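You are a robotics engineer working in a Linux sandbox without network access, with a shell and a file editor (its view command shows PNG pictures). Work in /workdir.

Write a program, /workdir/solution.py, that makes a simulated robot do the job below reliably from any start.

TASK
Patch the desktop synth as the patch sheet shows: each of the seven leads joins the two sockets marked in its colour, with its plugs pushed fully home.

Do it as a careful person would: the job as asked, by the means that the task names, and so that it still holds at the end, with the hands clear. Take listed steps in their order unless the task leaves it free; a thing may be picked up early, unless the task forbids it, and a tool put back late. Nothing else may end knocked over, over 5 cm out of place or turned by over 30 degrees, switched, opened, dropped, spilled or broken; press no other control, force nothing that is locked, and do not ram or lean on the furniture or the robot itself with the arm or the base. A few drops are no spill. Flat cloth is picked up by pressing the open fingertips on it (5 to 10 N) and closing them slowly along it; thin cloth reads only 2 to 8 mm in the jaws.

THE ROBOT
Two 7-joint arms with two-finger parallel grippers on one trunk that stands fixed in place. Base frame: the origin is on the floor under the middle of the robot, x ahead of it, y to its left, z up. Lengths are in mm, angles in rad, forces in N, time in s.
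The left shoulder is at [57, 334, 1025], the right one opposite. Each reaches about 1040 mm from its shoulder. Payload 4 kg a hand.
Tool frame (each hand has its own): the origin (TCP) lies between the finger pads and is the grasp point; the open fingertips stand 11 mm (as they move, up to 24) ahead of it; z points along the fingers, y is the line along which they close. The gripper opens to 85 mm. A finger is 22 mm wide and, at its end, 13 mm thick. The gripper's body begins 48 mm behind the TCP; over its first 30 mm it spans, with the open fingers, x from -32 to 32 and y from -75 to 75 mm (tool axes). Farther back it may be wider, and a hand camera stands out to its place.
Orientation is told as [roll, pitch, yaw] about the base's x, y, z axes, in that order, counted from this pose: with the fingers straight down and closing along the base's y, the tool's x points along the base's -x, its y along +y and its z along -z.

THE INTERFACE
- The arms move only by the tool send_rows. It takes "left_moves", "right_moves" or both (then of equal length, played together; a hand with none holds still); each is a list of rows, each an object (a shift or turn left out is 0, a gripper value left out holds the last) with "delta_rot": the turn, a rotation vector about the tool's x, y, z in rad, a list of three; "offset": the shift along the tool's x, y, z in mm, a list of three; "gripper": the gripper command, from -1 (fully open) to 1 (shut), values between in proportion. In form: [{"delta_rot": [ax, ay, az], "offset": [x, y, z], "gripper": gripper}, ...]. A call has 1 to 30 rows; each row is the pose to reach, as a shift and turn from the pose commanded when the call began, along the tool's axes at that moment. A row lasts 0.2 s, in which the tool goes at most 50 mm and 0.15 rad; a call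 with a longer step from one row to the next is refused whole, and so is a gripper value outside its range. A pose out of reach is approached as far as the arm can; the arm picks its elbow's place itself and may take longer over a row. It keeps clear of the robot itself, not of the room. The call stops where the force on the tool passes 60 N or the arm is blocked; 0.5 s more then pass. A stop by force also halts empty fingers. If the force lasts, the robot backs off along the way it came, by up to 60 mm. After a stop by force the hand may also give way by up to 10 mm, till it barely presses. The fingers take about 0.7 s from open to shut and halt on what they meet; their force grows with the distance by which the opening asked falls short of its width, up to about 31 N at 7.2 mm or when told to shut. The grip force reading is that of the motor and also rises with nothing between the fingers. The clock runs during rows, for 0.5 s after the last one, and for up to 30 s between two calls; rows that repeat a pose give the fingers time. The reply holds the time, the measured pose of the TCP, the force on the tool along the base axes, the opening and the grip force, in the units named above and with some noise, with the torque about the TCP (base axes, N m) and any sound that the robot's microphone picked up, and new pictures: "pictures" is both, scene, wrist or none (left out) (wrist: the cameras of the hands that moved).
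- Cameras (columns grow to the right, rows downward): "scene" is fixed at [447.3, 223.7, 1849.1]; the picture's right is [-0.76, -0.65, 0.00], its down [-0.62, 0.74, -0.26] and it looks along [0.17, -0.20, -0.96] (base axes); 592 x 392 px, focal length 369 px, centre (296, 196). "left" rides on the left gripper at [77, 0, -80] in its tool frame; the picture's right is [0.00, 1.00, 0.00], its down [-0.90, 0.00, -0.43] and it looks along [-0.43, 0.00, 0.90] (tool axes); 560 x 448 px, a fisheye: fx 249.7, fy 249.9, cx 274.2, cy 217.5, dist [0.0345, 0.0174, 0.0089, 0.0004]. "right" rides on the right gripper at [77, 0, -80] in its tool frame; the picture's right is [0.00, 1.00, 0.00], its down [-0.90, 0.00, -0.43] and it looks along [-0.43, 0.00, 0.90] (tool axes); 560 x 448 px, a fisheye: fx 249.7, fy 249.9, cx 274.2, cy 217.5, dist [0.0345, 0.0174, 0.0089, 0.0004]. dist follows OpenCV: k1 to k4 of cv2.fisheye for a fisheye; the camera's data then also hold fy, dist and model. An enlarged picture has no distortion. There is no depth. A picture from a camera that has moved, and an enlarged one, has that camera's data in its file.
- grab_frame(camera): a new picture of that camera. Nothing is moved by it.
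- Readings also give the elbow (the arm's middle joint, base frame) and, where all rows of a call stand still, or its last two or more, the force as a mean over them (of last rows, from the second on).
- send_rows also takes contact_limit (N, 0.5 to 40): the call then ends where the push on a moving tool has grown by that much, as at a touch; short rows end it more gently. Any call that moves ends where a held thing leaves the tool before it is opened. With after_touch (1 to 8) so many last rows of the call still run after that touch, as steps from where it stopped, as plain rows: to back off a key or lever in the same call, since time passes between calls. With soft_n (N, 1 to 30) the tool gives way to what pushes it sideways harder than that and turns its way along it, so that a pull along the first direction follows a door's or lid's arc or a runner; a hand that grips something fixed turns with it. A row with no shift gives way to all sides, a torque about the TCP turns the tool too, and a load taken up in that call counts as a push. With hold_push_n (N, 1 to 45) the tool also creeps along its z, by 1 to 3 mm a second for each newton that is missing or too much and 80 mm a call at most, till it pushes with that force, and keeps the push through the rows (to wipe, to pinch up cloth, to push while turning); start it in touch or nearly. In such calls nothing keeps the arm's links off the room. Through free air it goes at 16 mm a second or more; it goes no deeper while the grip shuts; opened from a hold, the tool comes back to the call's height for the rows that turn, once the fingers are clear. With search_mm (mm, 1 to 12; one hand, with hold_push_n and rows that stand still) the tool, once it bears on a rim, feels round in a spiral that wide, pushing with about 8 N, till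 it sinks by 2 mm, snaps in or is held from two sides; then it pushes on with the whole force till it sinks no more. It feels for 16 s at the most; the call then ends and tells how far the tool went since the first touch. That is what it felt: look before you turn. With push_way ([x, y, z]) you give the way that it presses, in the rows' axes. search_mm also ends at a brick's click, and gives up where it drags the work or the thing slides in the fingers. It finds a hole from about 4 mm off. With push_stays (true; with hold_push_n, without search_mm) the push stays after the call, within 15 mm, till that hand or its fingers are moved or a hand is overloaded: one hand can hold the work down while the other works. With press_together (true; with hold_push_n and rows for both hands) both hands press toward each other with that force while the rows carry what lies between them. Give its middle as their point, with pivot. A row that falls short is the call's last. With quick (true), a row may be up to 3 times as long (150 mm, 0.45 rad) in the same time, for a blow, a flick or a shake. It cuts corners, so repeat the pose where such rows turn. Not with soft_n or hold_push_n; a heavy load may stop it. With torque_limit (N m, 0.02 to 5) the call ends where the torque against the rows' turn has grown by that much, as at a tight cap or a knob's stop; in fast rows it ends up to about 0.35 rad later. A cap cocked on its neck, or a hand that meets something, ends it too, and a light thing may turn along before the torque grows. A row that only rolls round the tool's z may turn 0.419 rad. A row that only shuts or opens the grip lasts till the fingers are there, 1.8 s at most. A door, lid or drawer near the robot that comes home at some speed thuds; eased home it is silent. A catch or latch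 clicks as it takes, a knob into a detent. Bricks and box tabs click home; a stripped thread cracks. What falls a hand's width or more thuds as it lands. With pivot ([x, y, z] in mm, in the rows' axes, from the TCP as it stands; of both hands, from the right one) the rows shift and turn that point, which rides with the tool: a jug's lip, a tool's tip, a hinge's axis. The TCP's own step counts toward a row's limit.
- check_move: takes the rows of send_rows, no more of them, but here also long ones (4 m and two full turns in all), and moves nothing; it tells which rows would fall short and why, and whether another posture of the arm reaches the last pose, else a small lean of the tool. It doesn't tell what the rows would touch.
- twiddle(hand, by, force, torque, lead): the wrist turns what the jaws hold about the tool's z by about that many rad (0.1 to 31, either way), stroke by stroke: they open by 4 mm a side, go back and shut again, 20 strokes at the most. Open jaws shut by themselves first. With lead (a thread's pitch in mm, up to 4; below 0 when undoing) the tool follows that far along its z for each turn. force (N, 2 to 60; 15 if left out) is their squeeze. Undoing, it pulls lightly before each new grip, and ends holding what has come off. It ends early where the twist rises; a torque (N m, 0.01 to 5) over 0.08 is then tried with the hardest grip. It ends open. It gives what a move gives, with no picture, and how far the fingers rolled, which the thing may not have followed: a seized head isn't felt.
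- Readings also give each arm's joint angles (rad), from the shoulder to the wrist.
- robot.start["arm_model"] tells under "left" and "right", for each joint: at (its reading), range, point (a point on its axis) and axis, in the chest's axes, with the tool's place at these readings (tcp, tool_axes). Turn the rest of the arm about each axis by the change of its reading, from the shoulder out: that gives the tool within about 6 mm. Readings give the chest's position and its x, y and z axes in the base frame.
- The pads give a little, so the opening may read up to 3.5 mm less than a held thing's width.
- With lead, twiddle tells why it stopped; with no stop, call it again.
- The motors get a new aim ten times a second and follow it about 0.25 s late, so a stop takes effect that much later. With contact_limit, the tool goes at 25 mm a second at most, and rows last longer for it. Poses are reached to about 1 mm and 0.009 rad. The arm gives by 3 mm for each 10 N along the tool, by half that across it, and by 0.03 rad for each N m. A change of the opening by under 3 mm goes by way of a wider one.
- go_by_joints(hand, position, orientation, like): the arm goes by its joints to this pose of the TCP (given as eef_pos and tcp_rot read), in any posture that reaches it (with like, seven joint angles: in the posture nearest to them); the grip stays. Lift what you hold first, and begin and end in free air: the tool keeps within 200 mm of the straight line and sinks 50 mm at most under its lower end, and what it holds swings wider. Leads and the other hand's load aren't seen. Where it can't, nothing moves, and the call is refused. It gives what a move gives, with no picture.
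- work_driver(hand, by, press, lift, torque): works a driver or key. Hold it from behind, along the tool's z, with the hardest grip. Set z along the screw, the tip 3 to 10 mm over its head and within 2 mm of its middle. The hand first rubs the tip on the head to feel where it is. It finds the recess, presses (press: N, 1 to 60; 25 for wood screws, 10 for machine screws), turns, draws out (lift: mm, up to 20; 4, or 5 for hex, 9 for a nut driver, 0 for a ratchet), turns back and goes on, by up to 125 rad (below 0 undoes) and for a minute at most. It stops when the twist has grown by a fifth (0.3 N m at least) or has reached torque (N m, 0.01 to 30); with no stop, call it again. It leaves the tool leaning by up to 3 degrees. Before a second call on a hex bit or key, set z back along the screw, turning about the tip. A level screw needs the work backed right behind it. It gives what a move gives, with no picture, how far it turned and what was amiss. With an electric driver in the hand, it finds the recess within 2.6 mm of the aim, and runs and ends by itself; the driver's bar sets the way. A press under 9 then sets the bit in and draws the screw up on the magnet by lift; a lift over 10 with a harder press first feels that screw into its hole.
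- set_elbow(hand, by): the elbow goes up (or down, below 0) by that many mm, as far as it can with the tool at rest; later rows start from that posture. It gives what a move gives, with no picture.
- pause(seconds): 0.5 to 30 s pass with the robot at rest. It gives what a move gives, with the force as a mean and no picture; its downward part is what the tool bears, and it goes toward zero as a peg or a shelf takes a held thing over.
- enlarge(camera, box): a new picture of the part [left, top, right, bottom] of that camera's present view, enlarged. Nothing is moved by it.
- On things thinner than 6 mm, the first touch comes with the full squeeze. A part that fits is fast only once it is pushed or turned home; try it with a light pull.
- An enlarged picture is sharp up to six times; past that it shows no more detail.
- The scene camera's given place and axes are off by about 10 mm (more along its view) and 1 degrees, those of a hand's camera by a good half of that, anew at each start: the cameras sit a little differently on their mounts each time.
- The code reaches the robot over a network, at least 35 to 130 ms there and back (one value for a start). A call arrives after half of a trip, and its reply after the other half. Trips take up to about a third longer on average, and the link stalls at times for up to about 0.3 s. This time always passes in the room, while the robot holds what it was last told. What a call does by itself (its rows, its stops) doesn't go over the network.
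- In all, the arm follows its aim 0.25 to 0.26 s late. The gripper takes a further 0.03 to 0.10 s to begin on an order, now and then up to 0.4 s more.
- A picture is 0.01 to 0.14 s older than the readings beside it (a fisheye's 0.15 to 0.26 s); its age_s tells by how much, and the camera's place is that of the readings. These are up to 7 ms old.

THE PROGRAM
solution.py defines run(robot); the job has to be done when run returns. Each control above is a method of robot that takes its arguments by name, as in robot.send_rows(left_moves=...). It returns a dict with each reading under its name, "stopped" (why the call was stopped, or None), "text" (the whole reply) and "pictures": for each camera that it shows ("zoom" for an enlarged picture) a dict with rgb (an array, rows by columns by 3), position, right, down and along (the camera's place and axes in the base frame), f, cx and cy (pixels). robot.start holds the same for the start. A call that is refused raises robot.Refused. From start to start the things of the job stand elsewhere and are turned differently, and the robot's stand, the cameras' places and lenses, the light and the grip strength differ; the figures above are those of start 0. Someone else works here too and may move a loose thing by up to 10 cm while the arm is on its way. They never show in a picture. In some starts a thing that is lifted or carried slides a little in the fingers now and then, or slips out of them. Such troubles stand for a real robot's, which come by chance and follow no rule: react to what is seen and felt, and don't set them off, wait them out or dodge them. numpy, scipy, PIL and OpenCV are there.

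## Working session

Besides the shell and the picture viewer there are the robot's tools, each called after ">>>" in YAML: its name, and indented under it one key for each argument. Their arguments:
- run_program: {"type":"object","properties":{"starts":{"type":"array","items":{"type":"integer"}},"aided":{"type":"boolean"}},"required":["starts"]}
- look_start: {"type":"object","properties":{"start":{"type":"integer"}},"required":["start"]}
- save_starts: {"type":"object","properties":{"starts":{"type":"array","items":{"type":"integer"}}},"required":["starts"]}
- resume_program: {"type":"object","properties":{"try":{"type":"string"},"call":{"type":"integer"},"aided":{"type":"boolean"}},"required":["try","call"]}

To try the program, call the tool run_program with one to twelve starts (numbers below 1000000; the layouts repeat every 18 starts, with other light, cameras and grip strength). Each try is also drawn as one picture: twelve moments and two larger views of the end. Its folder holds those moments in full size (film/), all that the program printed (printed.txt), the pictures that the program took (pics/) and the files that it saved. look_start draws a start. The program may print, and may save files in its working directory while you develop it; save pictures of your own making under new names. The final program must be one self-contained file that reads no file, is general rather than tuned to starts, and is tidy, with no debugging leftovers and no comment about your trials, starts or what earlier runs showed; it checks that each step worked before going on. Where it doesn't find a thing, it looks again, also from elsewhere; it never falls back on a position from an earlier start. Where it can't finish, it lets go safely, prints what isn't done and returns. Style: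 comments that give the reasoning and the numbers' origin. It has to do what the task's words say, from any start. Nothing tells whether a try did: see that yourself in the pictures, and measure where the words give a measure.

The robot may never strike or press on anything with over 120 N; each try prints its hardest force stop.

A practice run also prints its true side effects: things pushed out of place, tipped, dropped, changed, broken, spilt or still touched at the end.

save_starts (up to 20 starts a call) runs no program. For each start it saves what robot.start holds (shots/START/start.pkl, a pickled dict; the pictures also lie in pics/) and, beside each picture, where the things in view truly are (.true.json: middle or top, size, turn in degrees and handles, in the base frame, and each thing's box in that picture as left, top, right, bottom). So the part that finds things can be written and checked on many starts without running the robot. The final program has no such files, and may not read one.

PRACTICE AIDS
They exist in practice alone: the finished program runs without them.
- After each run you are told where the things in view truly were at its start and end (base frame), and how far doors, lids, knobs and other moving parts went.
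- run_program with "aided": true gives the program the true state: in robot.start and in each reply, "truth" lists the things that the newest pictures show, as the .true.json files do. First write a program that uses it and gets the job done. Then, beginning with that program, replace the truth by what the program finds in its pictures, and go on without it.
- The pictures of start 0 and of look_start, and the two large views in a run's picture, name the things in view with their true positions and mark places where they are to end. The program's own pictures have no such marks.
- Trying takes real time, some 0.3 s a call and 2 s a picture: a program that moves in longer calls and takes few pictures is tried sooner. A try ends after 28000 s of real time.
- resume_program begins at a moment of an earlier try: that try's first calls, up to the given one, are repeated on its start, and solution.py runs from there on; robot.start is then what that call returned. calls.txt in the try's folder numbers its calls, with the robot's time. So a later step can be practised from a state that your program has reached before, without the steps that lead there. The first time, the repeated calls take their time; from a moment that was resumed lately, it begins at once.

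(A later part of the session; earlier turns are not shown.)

```bash
cd /workdir/dev; cat p1_base.py p2_arm.py p3_view.py
```

```text
import itertools

import cv2
import numpy as np
from scipy import ndimage
from scipy.optimize import least_squares
from scipy.spatial.transform import Rotation

HANDS = ("left", "right")
OTHER = {"left": "right", "right": "left"}
SIDE = {"left": 1.0, "right": -1.0}
UP = np.array([0.0, 0.0, 1.0])
TOOL_ZERO = np.diag([-1.0, 1.0, -1.0])     # tool axes at roll = pitch = yaw = 0

# Sizes of the things, in mm, measured in close-up pictures.
PITCH, ROW_GAP = 40.0, 46.0                # grid of the sockets
PANEL_HEIGHT = 55.0                        # socket rings above the desk
SYNTH_BOX = (-55.0, 112.0, 182.0, 0.0)     # front, back, half width and top, from the grid's middle
SHEET_BOX = (118.0, 400.0, 260.0, 280.0)   # the space behind the synth in which the sheet stands
DESK_GUESS = 740.0                         # desk height; only a seed, the panel is measured


class Trouble(Exception):
    """A step did not work; the message says what was seen or felt."""


# --------------------------------------------------------------------------- geometry

def unit(v):
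    v = np.asarray(v, float)
    return v / (np.linalg.norm(v, axis=-1, keepdims=True) + 1e-12)


def turn(rotvec):
    return Rotation.from_rotvec(np.asarray(rotvec, float)).as_matrix()


def rotvec(R):
    return Rotation.from_matrix(R).as_rotvec()


def level(angle):
    """Horizontal unit vector with this heading."""
    return np.array([np.cos(angle), np.sin(angle), 0.0])


def tool_axes(lean, heading, roll=0.0):
    """Fingers leaning from straight down toward `heading` (degrees), camera on the near side."""
    lean, heading, roll = np.radians([lean, heading, roll])
    return turn(heading * UP) @ turn([0, -lean, 0]) @ TOOL_ZERO @ turn(roll * UP)


def swing(a, b):
    """Smallest rotation that takes direction a to direction b."""
    axis = np.cross(a, b)
    return turn(unit(axis) * np.arctan2(np.linalg.norm(axis), np.dot(a, b)))


def corners(centre, *half):
    return np.asarray(centre, float) + np.array(list(itertools.product((-1, 1), repeat=3))) * half


def socket_grid(pose, scale=1.0):
    """The 16 sockets for a synth pose (x, y, z, yaw): 1 to 8 (back row), then A to H."""
    local = [[(0.5 - row) * ROW_GAP, (3.5 - col) * PITCH, 0.0] for row in (0, 1) for col in range(8)]
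    return scale * np.array(local) @ turn(pose[3] * UP).T + pose[:3]


# --------------------------------------------------------------------------- arm model

# Balls (x, y, z, radius; tool frame) that cover the hand behind the fingertips:
# knuckles, gripper body, cameras and wrist.
HAND_BALLS = np.array([
    [0, 30, -20, 18], [0, -30, -20, 18], [0, 46, -55, 22], [0, -46, -55, 22],
    [0, 0, -78, 38], [0, 0, -118, 44], [0, 0, -160, 46], [0, 0, -205, 46], [0, 0, -255, 48],
    [77, 0, -88, 24], [56, 26, -150, 24], [56, -26, -150, 24]], float)
ARM_RADII = np.array([62.0, 50, 48, 48, 50, 66, 52, 52, 52])     # wrist ... elbow ... upper arm
RADII = np.r_[HAND_BALLS[:, 3], ARM_RADII]


def about(axis, angles):
    """Rotation matrices about a coordinate axis."""
    i, j = (axis + 1) % 3, (axis + 2) % 3
    R = np.tile(np.eye(3), (len(angles), 1, 1))
    R[:, i, i] = R[:, j, j] = np.cos(angles)
    R[:, j, i], R[:, i, j] = np.sin(angles), -np.sin(angles)
    return R


def zyz(R):
    return (np.arctan2(R[..., 1, 2], R[..., 0, 2]), np.arccos(np.clip(R[..., 2, 2], -1, 1)),
            np.arctan2(R[..., 2, 1], -R[..., 2, 0]))


class Arm:
    """The arm as a ball-hinge-ball chain. That is within 20 mm of the real one, which is
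    enough to choose a posture and to keep the links off the room."""

    def __init__(self, model, chest):
        points, axes = np.array(model["point"]), unit(model["axis"])
        R, upright = np.eye(3), []
        for axis, reading in zip(axes, model["at"]):     # undo the readings: the arm stands upright
            upright.append(R @ axis)
            R = R @ turn(-reading * axis)
        self.signs = np.sign([a[2 - i % 2] for i, a in enumerate(upright)])
        self.mount = Rotation.from_matrix(R @ np.array(model["tool_axes"]).T).as_matrix()
        self.limits = np.array(model["range"])
        self.shoulder = points[1] + chest
        self.upper = np.linalg.norm(points[3] - points[1])
        self.fore = np.linalg.norm(points[5] - points[3])
        self.hand = np.linalg.norm(model["tcp"] - points[5])

    def forward(self, q):
        """Elbow, wrist, TCP and tool axes for rows of joint angles."""
        t = (np.atleast_2d(q) * self.signs).T
        R = about(2, t[0]) @ about(1, t[1]) @ about(2, t[2])
        elbow = self.shoulder + self.upper * R[..., 2]
        R = R @ about(1, t[3])
        wrist = elbow + self.fore * R[..., 2]
        R = R @ about(2, t[4]) @ about(1, t[5]) @ about(2, t[6])
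        return elbow, wrist, wrist + self.hand * R[..., 2], R @ self.mount

    def balls(self, q):
        elbow, wrist, p, R = self.forward(q)
        links = [wrist + (elbow - wrist) * k for k in np.linspace(0, 1, 6)]
        links += [elbow + (self.shoulder - elbow) * k for k in (0.2, 0.4, 0.6)]
        hand = p[:, None] + HAND_BALLS[:, :3] @ R.transpose(0, 2, 1)
        return np.concatenate([hand, np.stack(links, 1)], 1)

    def postures(self, p, R):
        """Joint angles that reach a pose, one row for each swivel of the raised elbow."""
        reach = p - self.hand * R[:, 2] - self.shoulder
        d = np.linalg.norm(reach)
        if not 300 < d < self.upper + self.fore - 6:
            return np.zeros((0, 7))
        n = reach / d
        ahead = (d * d + self.upper ** 2 - self.fore ** 2) / (2 * d)
        high = unit(UP - n * n[2])
        swivel = np.radians(np.arange(-80, 81, 5.0))[:, None]
        out = np.cos(swivel) * high + np.sin(swivel) * np.cross(n, high)
        upper = unit(ahead * n + np.sqrt(self.upper ** 2 - ahead ** 2) * out)
        fore = unit(reach - self.upper * upper)
        hinge = unit(np.cross(upper, fore))
        first = np.stack([np.cross(hinge, upper), hinge, upper], -1)
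        bend = np.arccos(np.clip(np.sum(upper * fore, 1), -1, 1))
        rest = (first @ about(1, bend)).transpose(0, 2, 1) @ R @ self.mount.T
        q = np.column_stack([*zyz(first), bend, *zyz(rest)]) * self.signs
        flipped = q * [1, 1, 1, 1, 1, -1, 1] - np.pi * np.sign(q) * [0, 0, 0, 0, 1, 0, 1]
        q = np.concatenate([q, flipped])                 # the wrist can be bent either way
        return q[self.slack(q).min(1) > 0.1]

    def track(self, q, p, R):
        """The postures on a straight move to a pose, for rows of starting postures. The robot
        spends the least joint motion on such a move, so its elbow drifts."""
        _, _, p0, R0 = self.forward(q)
        shift, spin = p - p0, rotvec(R @ R0.transpose(0, 2, 1))
        count = int(3 + np.linalg.norm(shift[0]) / 15 + np.linalg.norm(spin[0]) / 0.1)
        nudges, path = np.vstack([np.zeros(7), 1e-4 * np.eye(7)]), []
        for k in np.arange(1, count + 1) / count:
            _, _, ps, Rs = self.forward((q[:, None] + nudges).reshape(-1, 7))
            E = np.repeat(turn(k * spin) @ R0, 8, 0) @ Rs.transpose(0, 2, 1)
            miss = np.hstack([(np.repeat(p0 + k * shift, 8, 0) - ps) / 1000,
                              (E - E.transpose(0, 2, 1))[:, [2, 0, 1], [1, 2, 0]] / 2]).reshape(-1, 8, 6)
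            J = (miss[:, :1] - miss[:, 1:]) / 1e-4
            q = q + (J @ np.linalg.solve(J.transpose(0, 2, 1) @ J + 1e-5 * np.eye(6), miss[:, 0, :, None]))[..., 0]
            path.append(q)

    def slack(self, q):
        return np.minimum(q - self.limits[:, 0], self.limits[:, 1] - q)

    def strain(self, q):
        """Grows near joint ends, near stretched or lined-up joints and with a twisted upper arm."""
        slack = self.slack(q)
        return (np.sum(2 * np.maximum(0, 0.5 - slack) ** 2 + 30 * np.maximum(0, 0.1 - slack), 1)
                + 3 * np.maximum(0, 0.55 - abs(q[:, 5])) ** 2 + 6 * np.maximum(0, 0.45 - abs(q[:, 1])) ** 2
                + 0.08 * q[:, 2] ** 2 + 0.03 * q[:, 4] ** 2)


class Room:
    """What the arms have to keep clear of. The first values are cautious stand-ins that
    the survey replaces."""

    def __init__(self):
        self.desk = DESK_GUESS
        self.front = 480.0                 # x of the desk's near edge
        self.walls = [-440.0, 900.0]       # y of the desk's right and left end
        self.synth = None                  # x, y, z, yaw of the socket grid

    def to_synth(self, P):
        return (P - self.synth[:3]) @ turn(self.synth[3] * UP)

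    def box_distance(self, P, box):
        front, back, half, top = box
        x, y, z = np.moveaxis(self.to_synth(P), -1, 0)
        gaps = np.stack([np.maximum(front - x, x - back), abs(y) - half, z - top])
        return np.linalg.norm(np.maximum(gaps, 0), axis=0) + np.minimum(gaps.max(0), 0)

    def distance(self, P):
        x, y, z = np.moveaxis(P, -1, 0)
        gaps = [np.hypot(np.maximum(self.front - x, 0), np.maximum(z - self.desk, 0)),
                y - self.walls[0], self.walls[1] - y]
        if self.synth is not None:
            gaps += [self.box_distance(P, SYNTH_BOX), self.box_distance(P, SHEET_BOX)]
        return np.min(gaps, axis=0)


# --------------------------------------------------------------------------- pictures

# A hand camera's nominal place and axes (columns: right, down, along) in the tool frame.
CAMERA_AT = np.array([77.0, 0.0, -80.0])
CAMERA_AXES = np.array([[0, -0.9024, -0.4309], [1, 0, 0], [0, -0.4309, 0.9024]])


class Mount:
    """What has been learnt about one camera: how it really sits, and its colour cast."""

    def __init__(self):
        self.error = np.zeros(6)           # shift (mm) and turn (1/100 rad) in the camera's axes
        self.cast = np.zeros(2)            # what a grey thing reads in `chroma`


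class View:
    """One picture with its camera; pixel middles are at whole numbers."""

    def __init__(self, data, mount):
        self.rgb, self.mount, self.colours = data["rgb"], mount, {}
        self.given_at = np.asarray(data["position"], float)
        self.given_axes = Rotation.from_matrix(
            np.column_stack([data["right"], data["down"], data["along"]])).as_matrix()
        self.f = np.array([data["f"], data.get("fy", data["f"])])
        self.centre = np.array([data["cx"], data["cy"]]) - 0.5
        self.dist = data.get("dist")
        self.update()

    def update(self):
        self.at = self.given_at + self.given_axes @ self.mount.error[:3]
        self.axes = self.given_axes @ turn(self.mount.error[3:] / 100)

    def tool_pose(self):
        R = self.given_axes @ Rotation.from_matrix(CAMERA_AXES).as_matrix().T
        return self.given_at - R @ CAMERA_AT, R

    def project(self, P):
        d = (np.asarray(P, float) - self.at) @ self.axes
        if self.dist is None:
            return self.centre + self.f * d[..., :2] / np.maximum(d[..., 2:], 1e-3)
        angle = np.arctan2(np.hypot(d[..., :1], d[..., 1:2]), d[..., 2:])
        bent = angle * (1 + sum(k * angle ** (2 * i + 2) for i, k in enumerate(self.dist)))
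        return self.centre + self.f * bent * unit(d[..., :2])

    def rays(self, uv):
        """Lines of sight of an enlarged (undistorted) picture."""
        xy = (np.asarray(uv, float) - self.centre) / self.f
        return unit(np.concatenate([xy, np.ones_like(xy[..., :1])], -1)) @ self.axes.T

    def on_level(self, uv, z):
        d = self.rays(uv)
        return self.at + d * (z - self.at[2]) / d[..., 2:]

    def sees(self, P, border=2):
        uv = self.project(P)
        return np.all((uv > border) & (uv < np.array(self.rgb.shape[1::-1]) - 1 - border), -1)

    def sample(self, image, P):
        """Values of `image` (laid out like the picture) at a 2-D array of points."""
        uv = np.clip(self.project(P), -10, 1e4).astype(np.float32)
        return cv2.remap(image, uv[..., 0], uv[..., 1], cv2.INTER_LINEAR)

    def log_grey(self):
        return np.log(self.rgb.astype(np.float32).mean(-1) + 12)


def level_grid(x0, x1, y0, y1, z, step):
    x, y = np.meshgrid(np.arange(x0, x1, step), np.arange(y0, y1, step), indexing="ij")
    return np.stack([x, y, np.full_like(x, z, dtype=float)], -1)


def camera_pose(target, distance, R, above=0.0):
    """TCP from which the camera has `target` that far away, `above` rad over its axis."""
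    sight = R @ CAMERA_AXES @ [0, -np.sin(above), np.cos(above)]
    return np.asarray(target, float) - distance * sight - R @ CAMERA_AT


# --------------------------------------------------------------------------- the sockets

def find_sockets(view, z, region):
    """Best match of the 2 x 8 grid of bright rings: (score from 0 to 1, the 16 places)."""
    points = level_grid(*region, z, 1.0)
    grey = view.sample(view.log_grey(), points)
    radius = np.hypot(*np.mgrid[-11:12, -11:12])
    ring = np.clip(np.minimum(radius - 3.2, 8.6 - radius), 0, 1).astype(np.float32)
    match = cv2.matchTemplate(np.pad(grey, 11, mode="edge"), ring, cv2.TM_CCOEFF_NORMED)
    match = np.clip(np.nan_to_num(match), 0, 1) ** 2 * view.sees(points, 8)
    match = cv2.GaussianBlur(cv2.dilate(match, np.ones((3, 3))), (0, 0), 1.0)
    (rows, cols), pad = match.shape, 180
    padded, best = np.pad(match, pad), (-1.0, None)
    for yaw in np.radians(np.arange(-25, 26)):
        for scale in np.arange(0.92, 1.09, 0.02):      # an uncalibrated camera misjudges the height
            steps = np.round(socket_grid(np.array([0, 0, 0, yaw]), scale)[:, :2]).astype(int) + pad
            total = sum(padded[a:a + rows:2, b:b + cols:2] for a, b in steps) / 16
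            if total.max() > best[0]:
                i, j = np.unravel_index(total.argmax(), total.shape)
                best = (total.max(), socket_grid(np.r_[points[2 * i, 2 * j], yaw], scale))
    return best


def ring_pixel(view, grey, guess):
    """Middle of the socket ring near `guess`, from its outer edge; None if it is hidden."""
    angles = np.arange(40) * np.pi / 20
    spokes = np.column_stack([np.cos(angles), np.sin(angles), np.zeros(40)])
    terms = np.column_stack([spokes[:, :2], np.ones(40)])
    middle = np.array(guess, float)
    for near, far in ((5, 12), (6, 10.5), (6.5, 10)):
        radii = np.arange(near, far, 0.125)
        points = middle + spokes[:, None] * radii[:, None]
        if not view.sees(points).all():
            return None
        fall = -ndimage.gaussian_filter1d(view.sample(grey, points), 4, order=1, mode="nearest")
        peak = fall.argmax(1)
        weight = np.clip(fall.max(1) / 0.02, 0, 1) * (peak > 0) * (peak < len(radii) - 1)
        if (weight > 0.5).sum() < 26:
            return None
        w = weight
        for _ in range(4):
            fit = np.linalg.lstsq(terms * w[:, None], radii[peak] * w, rcond=None)[0]
            miss = radii[peak] - terms @ fit
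            w = weight / np.hypot(1, miss / 0.3)
        middle[:2] += fit[:2]
    return view.project(middle) if np.median(abs(miss)) < 0.3 and 7.3 < fit[2] < 8.9 else None


def ring_pixels(view, guesses):
    grey = view.log_grey()
    found = {i: ring_pixel(view, grey, guess) for i, guess in enumerate(guesses)}
    return {i: uv for i, uv in found.items() if uv is not None}


def adjust(sightings, synth, mounts):
    """Fit the synth's pose and the cameras' mounting errors to all sightings of rings."""
    # Priors: a mount is off by some 6 mm and 0.01 rad; a ring is measured to 0.3 mm, but the
    # rings of one picture share the error of the arm's pose, so they count for less.
    prior = np.tile([0.12, 0.12, 0.12, 0.7, 0.7, 0.7], len(mounts))

    def misses(x):
        for k, mount in enumerate(mounts):
            mount.error = x[4 + 6 * k:10 + 6 * k].copy()
        grid, out = socket_grid(x[:4]), [x[4:] * prior]
        for view, rings in sightings:
            view.update()
            seen = view.on_level(list(rings.values()), x[2])
            out.append((seen - grid[list(rings)])[:, :2].ravel())
        return np.concatenate(out)

    start = np.concatenate([synth] + [mount.error for mount in mounts])
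    x = least_squares(misses, start, loss="soft_l1", f_scale=0.6).x
    return x[:4], np.sqrt(np.mean(misses(x)[len(prior):] ** 2))
```

```bash
cd /workdir/dev; cat p4_plug.py p4b_sheet.py
```

```text
# --------------------------------------------------------------------------- colours

# Each colour as a line from pale (with a highlight on it) to deep, in log(R/G), log(G/B).
# The desk's wood is the reference that takes a camera's colour cast out.
WOOD = np.array([0.22, 0.26])
TINTS = {"red": ((0.55, 0.03), (1.4, 0.0)), "yellow": ((0.12, 0.70), (0.2, 2.2)),
         "white": ((0.02, 0.02), (-0.04, -0.08)), "green": ((-0.42, 0.34), (-1.2, 0.75)),
         "blue": ((-0.16, -0.38), (-0.7, -0.9)), "orange": ((0.47, 0.56), (0.68, 1.25)),
         "purple": ((0.25, -0.45), (0.65, -1.15)), "wood": ((0.17, 0.20), (0.30, 0.35))}
COLOURS = [name for name in TINTS if name != "wood"]


def chroma(rgb):
    logs = np.log(np.asarray(rgb, np.float32) + 6)
    return logs[..., :2] - logs[..., 1:]


def colour_cast(view, desk_points):
    tint = chroma(view.sample(view.rgb, desk_points))[view.sees(desk_points)]
    return np.median(tint[tint.min(1) > 0.08], axis=0) - WOOD


def tint_gaps(tint):
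    """Distance from each entry of TINTS, stacked along a new first axis."""
    gaps = []
    for pale, deep in np.float32(list(TINTS.values())):
        line = deep - pale
        share = np.clip((tint - pale) @ line / (line @ line), 0, 1)
        gaps.append(np.linalg.norm(tint - pale - share[..., None] * line, axis=-1))
    return np.array(gaps)


def colour_map(view, colour):
    """For each pixel, from 0 to 1: how surely it has this colour."""
    if not view.colours:
        smooth = cv2.GaussianBlur(view.rgb.astype(np.float32), (0, 0), 1.0)
        gaps = tint_gaps(chroma(smooth) - view.mount.cast.astype(np.float32))
        weights = np.exp((gaps.min(0) - gaps) / 0.04)
        view.colours = dict(zip(TINTS, weights / weights.sum(0)))
        # White is a grey that is brighter than the wood around it.
        grey = np.log(smooth.mean(-1) + 12)
        wood = view.colours["wood"] + 1e-4
        around = cv2.blur(grey * wood, (151, 151)) / cv2.blur(wood, (151, 151))
        view.colours["grey"] = view.colours["white"]
        view.colours["white"] = view.colours["grey"] * np.clip((grey - around + 0.2) / 0.3, 0, 1)
    return view.colours[colour]


# --------------------------------------------------------------------------- plugs

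# A plug along its axis, from the shoulder that meets the socket: the pin's tip, and where the
# metal collar, the barrel and the conical strain relief end.
TIP, COLLAR, BARREL, RELIEF = 30.0, -4.0, -36.0, -46.0
PIN_RADIUS, BARREL_RADIUS = 3.1, 7.0


class Plug:
    def __init__(self, at, way, score=0.0):
        self.at, self.way, self.score = np.array(at, float), unit(way), score

    def point(self, s):
        return self.at + np.multiply.outer(s, self.way)

    def box(self, margin):
        return np.concatenate([corners(self.point(s), margin, margin, margin) for s in (TIP, RELIEF)])

    def moved(self, R, shift=0.0):
        return Plug(R @ self.at + shift, R @ self.way, self.score)


def across(eye, at, way):
    """Unit vectors square to a plug: sideways in the picture, and toward the camera."""
    side = unit(np.cross(way, eye - at))
    return side, np.cross(side, way)


def plug_pattern(colour):
    """Sample points (along, sideways, toward the camera) with weights: the barrel and the start
    of the cable have the colour; what lies beside them and ahead of the barrel has not."""
    rows = []
    for along, sideways, radius, weight in (
            (np.arange(-34, -5, 4.0), (-5.2, -2, 2, 5.2), BARREL_RADIUS, 0.8),
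            ((-40, -44, -49, -54), (-1, 1), 2.5, 0.2),
            (np.arange(-34, -5, 4.0), (-9.5, 9.5), 0, -0.7),
            ((-43, -47, -51), (-6.5, 6.5), 0, -0.35),
            ((4, 8, 12, 18), (-6, 6), 0, -0.35),
            ((36, 39, 42) if colour == "white" else (-2, 8, 12), (-1.5, 1.5), 7 if colour != "white" else 0, -0.3)):
        cells = list(itertools.product(along, sideways))
        rows += [(s, t, np.sqrt(max(radius ** 2 - t * t, 0)) if s < 0 else 0, weight / len(cells))
                 for s, t in cells]
    return np.array(rows)[:, :3], np.array(rows)[:, 3]


def pattern_scores(view, colour, middles, ways):
    """How well plugs with these barrel middles and directions match, up to 1."""
    local, weights = plug_pattern(colour)
    local = local - [(COLLAR + BARREL) / 2, 0, 0]
    axes = np.stack([ways, *across(view.at, middles, ways)], 1)
    return view.sample(colour_map(view, colour), middles[:, None] + local @ axes) @ weights


def find_plugs(view, colour, origin, normal, ways, allowed=None, depths=(0.0,)):
    """Plugs of one colour, best first. Their barrels are looked for in the plane through `origin`
    (or `depths` off it), pointing one of the `ways`; `allowed` tells which places may hold one."""
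    share = colour_map(view, colour)
    scale = view.f[0] / np.linalg.norm(origin - view.at)           # pixels to the mm
    thick = ndimage.distance_transform_edt(cv2.GaussianBlur(share, (0, 0), 0.8 * scale) > 0.45)
    rows, cols = np.nonzero(thick[::2, ::2] > 2.0 * scale)
    thick, rays = thick[2 * rows, 2 * cols], view.rays(2 * np.column_stack([cols, rows]))
    reach = (origin - view.at) @ normal / (rays @ normal)
    places, thick = view.at + rays * reach[:, None], thick * reach / view.f[0]
    keep = (reach > 0) & (thick > 3.4) & (thick < 13)             # wider than a cable, no broad thing
    if allowed is not None:
        keep &= allowed(places)
    places, thick, plugs = places[keep], thick[keep], []
    first, second = np.linalg.svd([normal])[2][1:]
    for _ in range(60):
        if not len(places):
            break
        seed = places[abs(thick - BARREL_RADIUS).argmin()]
        far = np.linalg.norm(places - seed, axis=1) > 11
        places, thick = places[far], thick[far]
        middle, options = seed, np.array(ways)
        for step, shifts in ((4.0, depths), (1.6, (0.0,)), (0.7, (0.0,))):
            middles = np.array([middle + step * (a * first + b * second) + c * unit(middle - view.at)
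                                for a in range(-2, 3) for b in range(-2, 3) for c in shifts])
            scores = pattern_scores(view, colour, np.repeat(middles, len(options), 0),
                                    np.tile(options, (len(middles), 1)))
            i, j = divmod(scores.argmax(), len(options))
            middle, way = middles[i], options[j]
            options = np.array([turn(k * step * 0.015 * normal) @ way for k in range(-2, 3)])
            if scores.max() < 0.2:
                break
        plugs.append(Plug(middle - way * (COLLAR + BARREL) / 2, way, scores.max()))
    best = []
    for plug in sorted(plugs, key=lambda plug: -plug.score):
        barrel = view.project(plug.point([-32, -20, -8]))[:, None]
        if plug.score > 0.35 and all(np.linalg.norm(barrel - view.project(
                other.point(np.arange(RELIEF, 0, 4))), axis=-1).min() > 8 * scale for other in best):
            best.append(plug)
    return best


def white_way_round(view, plug):
    """A bright pin looks like a white cable, but it ends while the cable goes on."""
    middle = plug.point(BARREL / 2)
    spokes = turn(np.radians(np.arange(-45, 46, 1.5))[:, None] * UP) @ plug.way
    reach = np.array([[38], [43], [48]])[..., None] * spokes - BARREL / 2 * plug.way
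    ahead, behind = (view.sample(colour_map(view, "white"), middle + sign * reach - 3 * UP).max(1).mean()
                     for sign in (1, -1))
    return Plug(plug.point(BARREL), -plug.way, plug.score) if ahead > behind + 0.25 else plug


def plug_edges(eye, at, way, held=False):
    """A plug's edges as seen from `eye`: rows of points, and the direction across each edge.
    The pads shade and hide the sides of a held barrel, all but its front."""
    side, toward = across(eye, at, way)
    sight, gap = unit(eye - at), (eye - at) @ toward
    steps, points, normals = np.linspace(0, 1, 9)[:, None], [], []
    barrel = ((-13, -11), (-10, -8), (-7, -5)) if held else ((-34, -25), (-24, -15), (-14, -6))
    for (a, b), radius in [(span, BARREL_RADIUS) for span in barrel] + [
            ((7, 16), PIN_RADIUS), ((17, 26), PIN_RADIUS), ((-44.5, -40), 3.3 + 0.6 * steps)]:
        lean = np.mean(radius) / gap
        for sign in (-1, 1):
            rim = radius * (sign * np.sqrt(1 - lean ** 2) * side + lean * toward)
            points.append(at + (a + (b - a) * steps) * way + rim)
            normals.append(sign * side)
    along = unit(way - sight * (sight @ way))
    # The barrel's end is told by its outline beside the relief: the far rim if seen from behind.
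    rear = np.sign((eye - at) @ way - BARREL) * toward
    for s, radius, depth, angles in (
            (COLLAR, BARREL_RADIUS, toward, (steps - 0.5) * 1.4),
            (BARREL, BARREL_RADIUS, rear, np.sign(steps - 0.45) * 0.8 + (steps - 0.5) * 0.3),
            (TIP - PIN_RADIUS, PIN_RADIUS, along, (steps - 0.5) * 1.4)):
        points.append(at + s * way + radius * (np.sin(angles) * side + np.cos(angles) * depth))
        normals.append(along)
    return np.array(points), np.array(normals)


def fit_plug(views, guess, prior, held=False):
    """Refine a plug's pose on its edges in one or more pictures. `prior(at, way)` gives further
    misses, each divided by its spread. The score is the share of the edges that fit."""
    first, second = np.linalg.svd([guess.way])[2][1:]
    images = [view.rgb.astype(np.float32) for view in views]

    def pose(x):
        return guess.at + x[:3], unit(guess.way + (x[3] * first + x[4] * second) / 30)

    def misses(x):
        out = [prior(*pose(x))]
        for view, (wanted, direction, weight) in zip(views, found):
            uv = view.project(plug_edges(view.at, *pose(x), held)[0]).mean(1)
            out.append(weight * (np.sum(uv * direction, 1) - wanted) / 0.08)
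        return np.concatenate(out)

    x = np.zeros(5)
    for reach in (2.2, 1.2, 0.7, 0.5):
        found, offsets = [], np.arange(-2 * reach - 0.6, 2 * reach + 0.61, 0.1)
        for view, image in zip(views, images):
            points, normals = plug_edges(view.at, *pose(x), held)
            strips = points[:, :, None] + offsets[:, None] * normals[:, None, None]
            profile = view.sample(image, strips.reshape(-1, len(offsets), 3)).reshape(strips.shape).mean(1)
            slope = np.linalg.norm(ndimage.gaussian_filter1d(profile, 2.0, axis=1, order=1, mode="nearest"), axis=-1)
            peak = np.clip((slope * np.exp(-0.5 * (offsets / reach) ** 2)).argmax(1), 3, len(offsets) - 4)
            near = peak[:, None] + np.arange(-3, 4)
            power = np.take_along_axis(slope, near, 1)
            share = power - power.min(1, keepdims=True) + 1e-6
            offset = np.sum(offsets[near] * share, 1) / share.sum(1)
            middle = view.project(points).mean(1)
            step = view.project(points + normals[:, None]).mean(1) - middle
            direction = step / np.sum(step ** 2, 1, keepdims=True)         # pixels to mm across the edge
            weight = np.clip(power.max(1) / 4, 0, 1) * view.sees(points).all(1)
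            found.append((np.sum(middle * direction, 1) + offset, direction, weight))
        x = least_squares(misses, x, loss="cauchy", f_scale=max(1.5, 5 * reach - 2)).x
    edge_misses = misses(x)[len(prior(*pose(x))):]
    weights = np.concatenate([weight for _, _, weight in found])
    plug = Plug(*pose(x), np.sum(weights * (abs(edge_misses) < 3 * weights)) / len(weights))
    plug.misses, plug.weights = edge_misses * 0.08 / np.maximum(weights, 1e-3), weights
    return plug


# --------------------------------------------------------------------------- the patch sheet

# Middles of the 16 discs on the sheet's grey diagram, as shares of its width and height.
DISCS = np.array([[0.0725 + 0.1221 * col, 0.305 + 0.39 * row] for row in (0, 1) for col in range(8)])


def outline_corners(outline):
    """Corners of a rounded four-sided outline, from lines fitted to its sides; None for other shapes."""
    quad = cv2.boxPoints(cv2.minAreaRect(outline))
    for _ in range(5):
        sides = np.roll(quad, -1, 0) - quad
        along = np.einsum("nki,ki->nk", outline[:, None] - quad, sides) / np.sum(sides ** 2, 1)
        gaps = abs(np.einsum("nki,ki->nk", outline[:, None] - quad, unit(sides)[:, ::-1] * [1, -1]))
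        lines = []
        for k in range(4):
            points = outline[(gaps.argmin(1) == k) & (abs(along[:, k] - 0.5) < 0.4)]
            if len(points) < 20:
                return None
            dx, dy, x, y = cv2.fitLine(points, cv2.DIST_L1, 0, 0.01, 0.01).ravel()
            lines.append([dy, -dx, dx * y - dy * x])
        meets = np.cross(np.roll(lines, 1, 0), lines)
        quad = meets[:, :2] / meets[:, 2:]
    return quad if np.percentile(gaps.min(1), 80) < 2 else None


def read_discs(view, quad):
    """{colour: its two sockets} from the diagram with these corners, or None if that makes no patch."""
    sight = view.rays(quad)
    left = np.argsort(-sight[:, 1] / sight[:, 0]).reshape(2, 2)
    order = [sorted(pair, key=lambda k: -sight[k, 2] / sight[k, 0]) for pair in left]
    square = np.float32([[0, 0], [0, 1], [1, 0], [1, 1]])
    homography = cv2.getPerspectiveTransform(square, np.float32(quad[np.ravel(order)]))
    spots = np.array([[a * 0.007, b * 0.018] for a in (-1, 0, 1) for b in (-1, 0, 1)])
    uv = cv2.perspectiveTransform(np.float32(DISCS[:, None] + spots), homography)
    shares = np.array([cv2.remap(colour_map(view, c), uv, None, cv2.INTER_LINEAR).mean(1) for c in COLOURS])
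    patch = {c: np.nonzero(share > 0.5)[0].tolist() for c, share in zip(COLOURS, shares)}
    # An unused socket has a black middle; the white lead's discs are brighter than the field beside them.
    grey, field = (cv2.remap(view.log_grey(), places, None, cv2.INTER_LINEAR) for places in (
        uv, cv2.perspectiveTransform(np.float32(DISCS[:, None] + spots + [0.05, 0]), homography)))
    plain = np.delete(shares, COLOURS.index("white"), 0).max(0) < 0.5
    patch["white"] = np.nonzero(plain & (np.median(grey, 1) > np.median(field) + 0.1))[0].tolist()
    return patch if all(len(pair) == 2 for pair in patch.values()) else None


def read_sheet(view):
    """The diagram is the darker field with the coloured discs, framed by white paper."""
    grey = cv2.GaussianBlur(view.log_grey(), (0, 0), 0.7)
    coloured = sum(colour_map(view, c) for c in COLOURS if c != "white") > 0.5
    for limit in np.arange(np.percentile(grey, 25), grey.max(), 0.04):
        dark = cv2.morphologyEx(np.uint8((grey < limit) | coloured), cv2.MORPH_OPEN, np.ones((5, 5)))
        labels, count = ndimage.label(dark)
        for label in np.nonzero(np.bincount(labels[coloured], minlength=count + 1)[1:] > 400)[0] + 1:
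            outline = max(cv2.findContours(np.uint8(labels == label), cv2.RETR_EXTERNAL,
                                           cv2.CHAIN_APPROX_NONE)[0], key=len)
            quad = outline_corners(np.float32(outline[:, 0]))
            patch = None if quad is None else read_discs(view, quad)
            if patch:
                return patch
    return None
```

```bash
cd /workdir/dev; cat p5_move.py p6_survey.py
```

```text
# --------------------------------------------------------------------------- moving

UNFIT = 100.0


def grip_command(opening):
    return float(np.clip(1 - 2 * opening / 85.0, -1, 1))


class Body:
    """The robot's two arms and cameras, addressed by poses in the base frame."""

    def __init__(self, robot):
        self.robot = robot
        self.state = dict(robot.start)
        chest = np.array(robot.start["chest position"])
        self.arms = {h: Arm(robot.start["arm_model"][h], chest) for h in HANDS}
        self.mounts = {h: Mount() for h in HANDS}
        self.lenses = {h: robot.start["pictures"][h] for h in HANDS}
        self.poses = {}
        self.room = Room()
        self.note(robot.start)

    def note(self, reply):
        self.state.update(reply)
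        for h in HANDS:
            if h + "_eef_pos" in reply:
                R = Rotation.from_euler("xyz", reply[h + "_tcp_rot"]).as_matrix() @ TOOL_ZERO
                self.poses[h] = np.array(reply[h + "_eef_pos"], float), R
        return reply

    def joints(self, h):
        return np.array(self.state[h + "_joint angles"])

    def opening(self, h):
        return self.state[h + "_width"]

    def force(self, h):
        return np.array(self.state[h + "_wrist_force"])

    def wait(self, seconds):
        self.note(self.robot.pause(seconds=seconds))

    # ---- pictures

    def frame(self, h):
        return View(self.robot.grab_frame(camera=h)["pictures"][h], self.mounts[h])

    def look(self, h, points):
        """An enlarged picture from this hand that covers the points."""
        p, R = self.poses[h]
        axes = R @ CAMERA_AXES
        lens = dict(self.lenses[h], position=p + R @ CAMERA_AT,
                    right=axes[:, 0], down=axes[:, 1], along=axes[:, 2])
        uv, size = View(lens, self.mounts[h]).project(points), np.array(lens["rgb"].shape[1::-1])
        low = np.clip(uv.min(0) - 3, 0, size - 40)
        high = np.clip(uv.max(0) + 3, low + 40, size)
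        reply = self.robot.enlarge(camera=h, box=[int(k) for k in (*low, *high)])
        view = View(reply["pictures"]["zoom"], self.mounts[h])
        self.poses[h] = view.tool_pose()   # later and finer than the reading after the move
        return view

    # ---- postures

    def clearance(self, h, q, other=None, hand_gap=0):
        """For rows of joint angles: the least gap to the room and to the other arm."""
        balls = self.arms[h].balls(q)
        other = self.joints(OTHER[h]) if other is None else other
        gaps = self.room.distance(balls) - RADII
        gaps[:, :len(HAND_BALLS)] -= hand_gap
        gaps = gaps.min(1)
        if len(other):
            others = self.arms[OTHER[h]].balls(other)[0]
            apart = np.linalg.norm(balls[:, :, None] - others, axis=-1) - RADII[:, None] - RADII
            gaps = np.minimum(gaps, apart.min((1, 2)) - 15)
        return gaps

    def burden(self, h, q, other=None, hand_gap=0):
        """How bad rows of joint angles are: strained, near the room or the other arm, or in them."""
        gap = self.clearance(h, q, other, hand_gap)
        links = self.arms[h].balls(q)[:, len(HAND_BALLS) + 1:]
        arm_gap = (self.room.distance(links) - ARM_RADII[1:]).min(1)
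        return (self.arms[h].strain(q) + np.maximum(0, 1 - gap / 30) ** 2
                + 2 * np.maximum(0, 1 - arm_gap / 80) ** 2 + UNFIT * (gap < 0))

    def posture(self, h, p, R, near=None, other=None, stay=0.03, any_roll=False):
        """(cost, joint angles) of the best posture for a pose; the cost is UNFIT or more if none is clear.
        `other`: the other arm's joints to keep clear of; () leaves that arm out."""
        q = self.arms[h].postures(np.asarray(p, float), R)
        # With the camera toward the robot the wrist is rolled half a turn, one way or the other. Each
        # hand keeps to the way that lets it turn inward, so that it never unwinds with a lead in it.
        q = q[(q[:, 4] + q[:, 6] < 1) | any_roll]
        if not len(q):
            return 2 * UNFIT, None
        near = self.joints(h) if near is None else near
        cost = self.burden(h, q, other) + stay * np.sum((q - near) ** 2, 1)
        return cost.min(), q[cost.argmin()]

    def heading(self, h, p, inward):
        """A heading (degrees) that many degrees inward of the line from the shoulder to p."""
        reach = np.asarray(p) - self.arms[h].shoulder
        return np.degrees(np.arctan2(reach[1], reach[0])) - SIDE[h] * inward

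    def path_gap(self, h, a, b):
        """Clearance on the way between two postures, not counting what the ends lack already."""
        q = a + np.linspace(0, 1, 25)[:, None] * (b - a)
        gap = self.clearance(h, q)
        tcp = self.arms[h].forward(q)[2]
        line = tcp[0] + np.linspace(0, 1, 25)[:, None] * (tcp[-1] - tcp[0])
        stray = np.linalg.norm(tcp - line, axis=1).max() - 150
        sag = min(tcp[0, 2], tcp[-1, 2]) - 30 - tcp[:, 2].min()
        return min(gap.min() - min(gap[0] - 3, gap[-1] - 3, 15), -stray, -sag)

    def by_joints(self, h, p, R, q):
        angles = Rotation.from_matrix(R @ TOOL_ZERO).as_euler("xyz")
        try:
            reply = self.robot.go_by_joints(hand=h, position=p.tolist(), orientation=angles.tolist(),
                                            like=q.tolist())
        except self.robot.Refused as refusal:
            raise Trouble(f"the {h} hand cannot go to {p.round()}: {refusal}")
        if self.note(reply)["stopped"]:
            raise Trouble(reply["stopped"])

    def jump(self, h, p, R, q=None):
        """Go through free air by the joints, by way of a higher pose if the direct way is not clear."""
        p, now = np.asarray(p, float), self.joints(h)
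        if q is None:
            cost, q = self.posture(h, p, R)
            if cost >= UNFIT:
                raise Trouble(f"the {h} hand has no clear posture at {p.round()}")
        if self.path_gap(h, now, q) < 0:
            ways = []
            _, _, _, (halfway,) = self.arms[h].forward((now + q) / 2)
            middle = (self.poses[h][0] + p) / 2
            for shift in itertools.product((0, -80, -160), (0, -80, 80), (0, 60, 140)):
                for axes in (halfway, R, self.poses[h][1]):
                    cost, via = self.posture(h, middle + shift, axes, (now + q) / 2, stay=0.3, any_roll=True)
                    if cost < UNFIT and min(self.path_gap(h, now, via), self.path_gap(h, via, q)) >= 0:
                        ways.append((abs(via - now).max() + abs(q - via).max() + cost, len(ways),
                                     (middle + shift, axes, via)))
            if not ways:
                raise Trouble(f"the {h} hand finds no clear way to {p.round()}")
            self.by_joints(h, *min(ways)[2])
        self.by_joints(h, p, R, q)

    def swivel_for(self, h, p, R):
        """Before a straight move, set the elbow so that it cannot drift into trouble on the way."""
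        arm, now = self.arms[h], self.joints(h)
        here = arm.postures(*self.poses[h])
        here = np.vstack([now, here[abs(here - now).max(1) < 1.6]])
        paths = arm.track(here, p, R)
        costs = self.burden(h, paths.reshape(-1, 7), ()).reshape(paths.shape[:2])
        costs = costs.max(0) + costs[-1] + self.burden(h, here) + 0.15 * np.sum((here - now) ** 2, 1)
        log('   swivel', h, round(costs[0], 1), round(costs.min(), 1)) if costs[0] > 2 else 0
        for k in np.argsort(costs)[:4]:
            if costs[k] > costs[0] - 1.0:
                break
            between = arm.forward(np.linspace(now, here[k], 9))[2]
            if np.linalg.norm(between - np.linspace(between[0], between[-1], 9), axis=1).max() < 18:
                self.by_joints(h, *self.poses[h], here[k])
                return costs[k]
        return costs[0]

    # ---- straight moves

    def glide(self, goals, speed=120.0, opening=None, **options):
        """Move hands in straight lines to {hand: (p, R)}, easing in and out so that a hanging
        plug swings little. `speed` is the mean speed in mm/s. Returns the last reply."""
        starts, spans, seconds = {}, {}, 0.2
        for h, (p, R) in goals.items():
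            starts[h] = p0, R0 = self.poses[h]
            spans[h] = np.asarray(p, float) - p0, rotvec(R @ R0.T)
            seconds = max(seconds, np.linalg.norm(spans[h][0]) / min(speed, 150),
                          np.linalg.norm(spans[h][1]) / 0.45)
        count = int(np.ceil(seconds / 0.2))
        shares = (1 - np.cos(np.pi * np.arange(1, count + 1) / count)) / 2
        for chunk in np.array_split(shares, int(np.ceil(count / 30))):
            moves = {}
            for h, (shift, spin) in spans.items():
                (p0, R0), (p, R) = starts[h], self.poses[h]
                moves[h + "_moves"] = [{"offset": ((p0 + k * shift - p) @ R).tolist(),
                                        "delta_rot": rotvec(R.T @ turn(k * spin) @ R0).tolist()}
                                       for k in chunk]
                if opening is not None:
                    for row in moves[h + "_moves"]:
                        row["gripper"] = grip_command(opening)
            reply = self.note(self.robot.send_rows(**moves, **options))
            if reply["stopped"]:
                break
        return reply

    def travel(self, goals, **options):
        """A longer straight move through free air, which has to arrive."""
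        for h, (p, R) in goals.items():
            self.swivel_for(h, np.asarray(p, float), R)
        stopped = self.glide(goals, **options)["stopped"]
        if stopped:
            raise Trouble(stopped)
        for h, (p, R) in goals.items():
            if np.linalg.norm(self.poses[h][0] - p) > 20:
                raise Trouble(f"the {h} hand fell short of {np.round(p)}")

    def shift(self, h, p, R=None, **options):
        return self.glide({h: (p, self.poses[h][1] if R is None else R)}, **options)

    def place(self, h, p, R=None, within=1.0, **options):
        """A short move that is repeated till it is exact: the first one may end 2 mm off."""
        for _ in range(3):
            stopped = self.shift(h, p, R, **options)["stopped"]
            if stopped:
                raise Trouble(stopped)
            if np.linalg.norm(self.poses[h][0] - p) < within:
                break

    def grip(self, h, opening):
        self.note(self.robot.send_rows(**{h + "_moves": [{"gripper": grip_command(opening)}]}))
        return self.opening(h)


# --------------------------------------------------------------------------- the survey

LEVEL_WAYS = [level(angle) for angle in np.radians(np.arange(0, 360, 10))]


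class Survey(Body):
    """Finds the synth, the wall, the sheet and the leads, and calibrates the hand cameras on the sockets."""

    def rest(self, h):
        """Out of the other hand's way, high over the desk's edge."""
        y = 0.0 if self.room.synth is None else self.room.synth[1]
        p = np.array([480, max(y / 2 + SIDE[h] * 270, self.room.walls[0] + 190), 1060])
        if np.linalg.norm(self.poses[h][0] - p) > 60:
            self.jump(h, p, tool_axes(20, self.heading(h, p, 30)))

    def sockets(self):
        return socket_grid(self.room.synth)

    def view_from(self, h, target, distance, leans, inward, above=0.15, rolls=(0,)):
        """Bring the camera to the easiest of several places from which it sees `target`."""
        options = []
        for rank, (lean, turned, roll) in enumerate(itertools.product(leans, inward, rolls)):
            R = tool_axes(lean, self.heading(h, target, turned), roll * SIDE[h])
            p = camera_pose(target, distance, R, above)
            cost, q = self.posture(h, p, R)
            options.append((cost + 0.05 * rank, rank, p, R, q))
        for cost, _, p, R, q in sorted(options)[:3]:
            if cost < UNFIT:
                try:
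                    self.jump(h, p, R, q)
                    return True
                except Trouble:
                    continue
        return False

    def find_synth(self):
        """Look along the desk until the grid of sockets is in view."""
        z = self.room.desk + PANEL_HEIGHT
        for h, y, distance in (("right", -60, 400), ("left", 60, 400), ("right", -250, 360), ("left", 300, 360)):
            self.rest(OTHER[h])
            if self.view_from(h, [705, y, z], distance, (15, 25), (15, 25), above=0.3):
                view = self.look(h, corners([705, y, z], 70, 290, 0))
                score, grid = find_sockets(view, z, (560, 900, y - 400, y + 400))
                rings = ring_pixels(view, grid)
                if score > 0.45 and len(rings) >= 13:
                    across = grid[0] - grid[7]
                    self.room.synth = np.r_[grid.mean(0), np.arctan2(-across[0], across[1])]
                    self.sightings = [(view, rings)]
                    return h
        raise Trouble("the synth was not found")

    def sight_sockets(self, h):
        """Add one picture of the sockets to the calibration."""
        synth = self.room.synth
        view = self.look(h, corners(synth[:3], 45, 175, 0))
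        # The uncalibrated camera is off by less than half a pitch; search only that near.
        x, y = synth[:2]
        _, grid = find_sockets(view, synth[2], (x - 60, x + 60, y - 190, y + 190))
        grid -= np.round((grid.mean(0)[1] - y) / PITCH) * (grid[0] - grid[1])
        rings = ring_pixels(view, grid)
        if len(rings) < 10:
            return False
        self.sightings.append((view, rings))
        self.room.synth, self.misfit = adjust(self.sightings, synth, list(self.mounts.values()))
        return True

    def calibrate(self, h):
        """Views that differ in lean, heading and roll separate the mount's error from the synth's place."""
        self.rest(OTHER[h])
        seen = 0
        for distance, leans, inward, rolls in (
                (290, (10, 20, 28), (18, 28), (0,)),
                (270, (25, 35), (0, 20), (70, 50)),
                (250, (35, 25), (55, 45), (0,)),
                (230, (38, 30), (20, 30), (0,))):
            if self.view_from(h, self.room.synth[:3], distance, leans, inward, above=0.3, rolls=rolls):
                seen += self.sight_sockets(h)
                if seen == 1:
                    desk = level_grid(540, 900, -400, 600, self.room.desk, 5.0)
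                    self.mounts[h].cast = colour_cast(self.frame(h), desk)
        if seen < 2:
            raise Trouble(f"the {h} camera could not be calibrated")
        self.room.desk = self.room.synth[2] - PANEL_HEIGHT

    def find_patch(self):
        """Read the sheet; a finger may hide part of it, so other places are tried too."""
        x, y, z = self.room.synth[:3]
        for h, lean, shift, distance in (("right", 38, 0, 470), ("left", 38, 0, 470), ("right", 50, -70, 450),
                                         ("left", 50, 70, 450), ("right", 30, 70, 500), ("left", 30, -70, 500)):
            middle = np.array([x + 230, y + shift, z + 100])
            self.rest(OTHER[h])
            if self.view_from(h, middle, distance, (lean, lean + 8), (0, 15), above=0.25):
                patch = read_sheet(self.look(h, corners(middle, 30, 270, 120)))
                if patch:
                    return patch
        raise Trouble("the patch sheet could not be read")

    def find_wall(self, view):
        """The desk ends at a wall on the right: where its wood ends."""
        ys = np.arange(self.room.synth[1] - 200, -900, -4.0)
        points = np.stack(np.broadcast_arrays(np.arange(560, 760, 10.0)[:, None], ys, self.room.desk), -1)
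        plain = view.sample(colour_map(view, "grey"), points) + ~view.sees(points)
        ends = np.nonzero(ndimage.minimum_filter1d(plain.mean(0), 9, origin=-4) > 0.6)[0]
        self.room.walls[0] = min(self.room.walls[0], ys[ends[0]] + 5 if len(ends) else ys[-1])
        log('  wall', ys[ends[0]] if len(ends) else None)

    def on_desk(self, places):
        x, y, _ = places.T
        return ((x > self.room.front) & (y > self.room.walls[0] - 10)
                & (self.room.box_distance(places, SYNTH_BOX) > 0) & (self.room.box_distance(places, SHEET_BOX) > -40))

    def plugs_on_desk(self, view, colour):
        origin = view.on_level(view.centre, self.room.desk + BARREL_RADIUS)
        found = find_plugs(view, colour, origin, UP, LEVEL_WAYS, self.on_desk)
        found = [plug for plug in found if plug.score > 0.68][:2]
        if colour == "white":
            found = [white_way_round(view, plug) for plug in found]
        return [plug for plug in found if view.sees(plug.point([TIP + 8, RELIEF - 25])).all()]

    def scan(self, h, x, y, colours):
        """Look down on a part of the desk and note the plugs that lie there."""
        middle = np.array([x, y, self.room.desk])
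        self.rest(OTHER[h])
        if not self.view_from(h, middle, 400, (5, 15), (20, 30, 45), above=0.2):
            return
        if h == "right":
            self.find_wall(self.frame(h))
        view = self.look(h, corners(middle, 170, 190, 0))
        for colour in colours:
            plugs = self.plugs_on_desk(view, colour)
            log('  scan', colour, [(P3(p.at), P3(p.way[:2]), round(float(p.score), 2)) for p in plugs]) if plugs else 0
            if sum(plug.score for plug in plugs) > sum(plug.score for plug in self.lying.get(colour, [])):
                self.lying[colour] = plugs

    def survey(self):
        first = self.find_synth()
        self.calibrate(first)
        self.calibrate(OTHER[first])
        self.patch = self.find_patch()
        self.lying = {}
        y = self.room.synth[1]
        self.scan("right", 640, max(y - 130, -240), COLOURS)      # from here the wall is seen too
        self.scan("right", 670, max(y - 350, self.room.walls[0] + 190), COLOURS)
        self.scan("left", 640, y + 130, COLOURS)
        self.scan("left", 670, y + 380, COLOURS)
```

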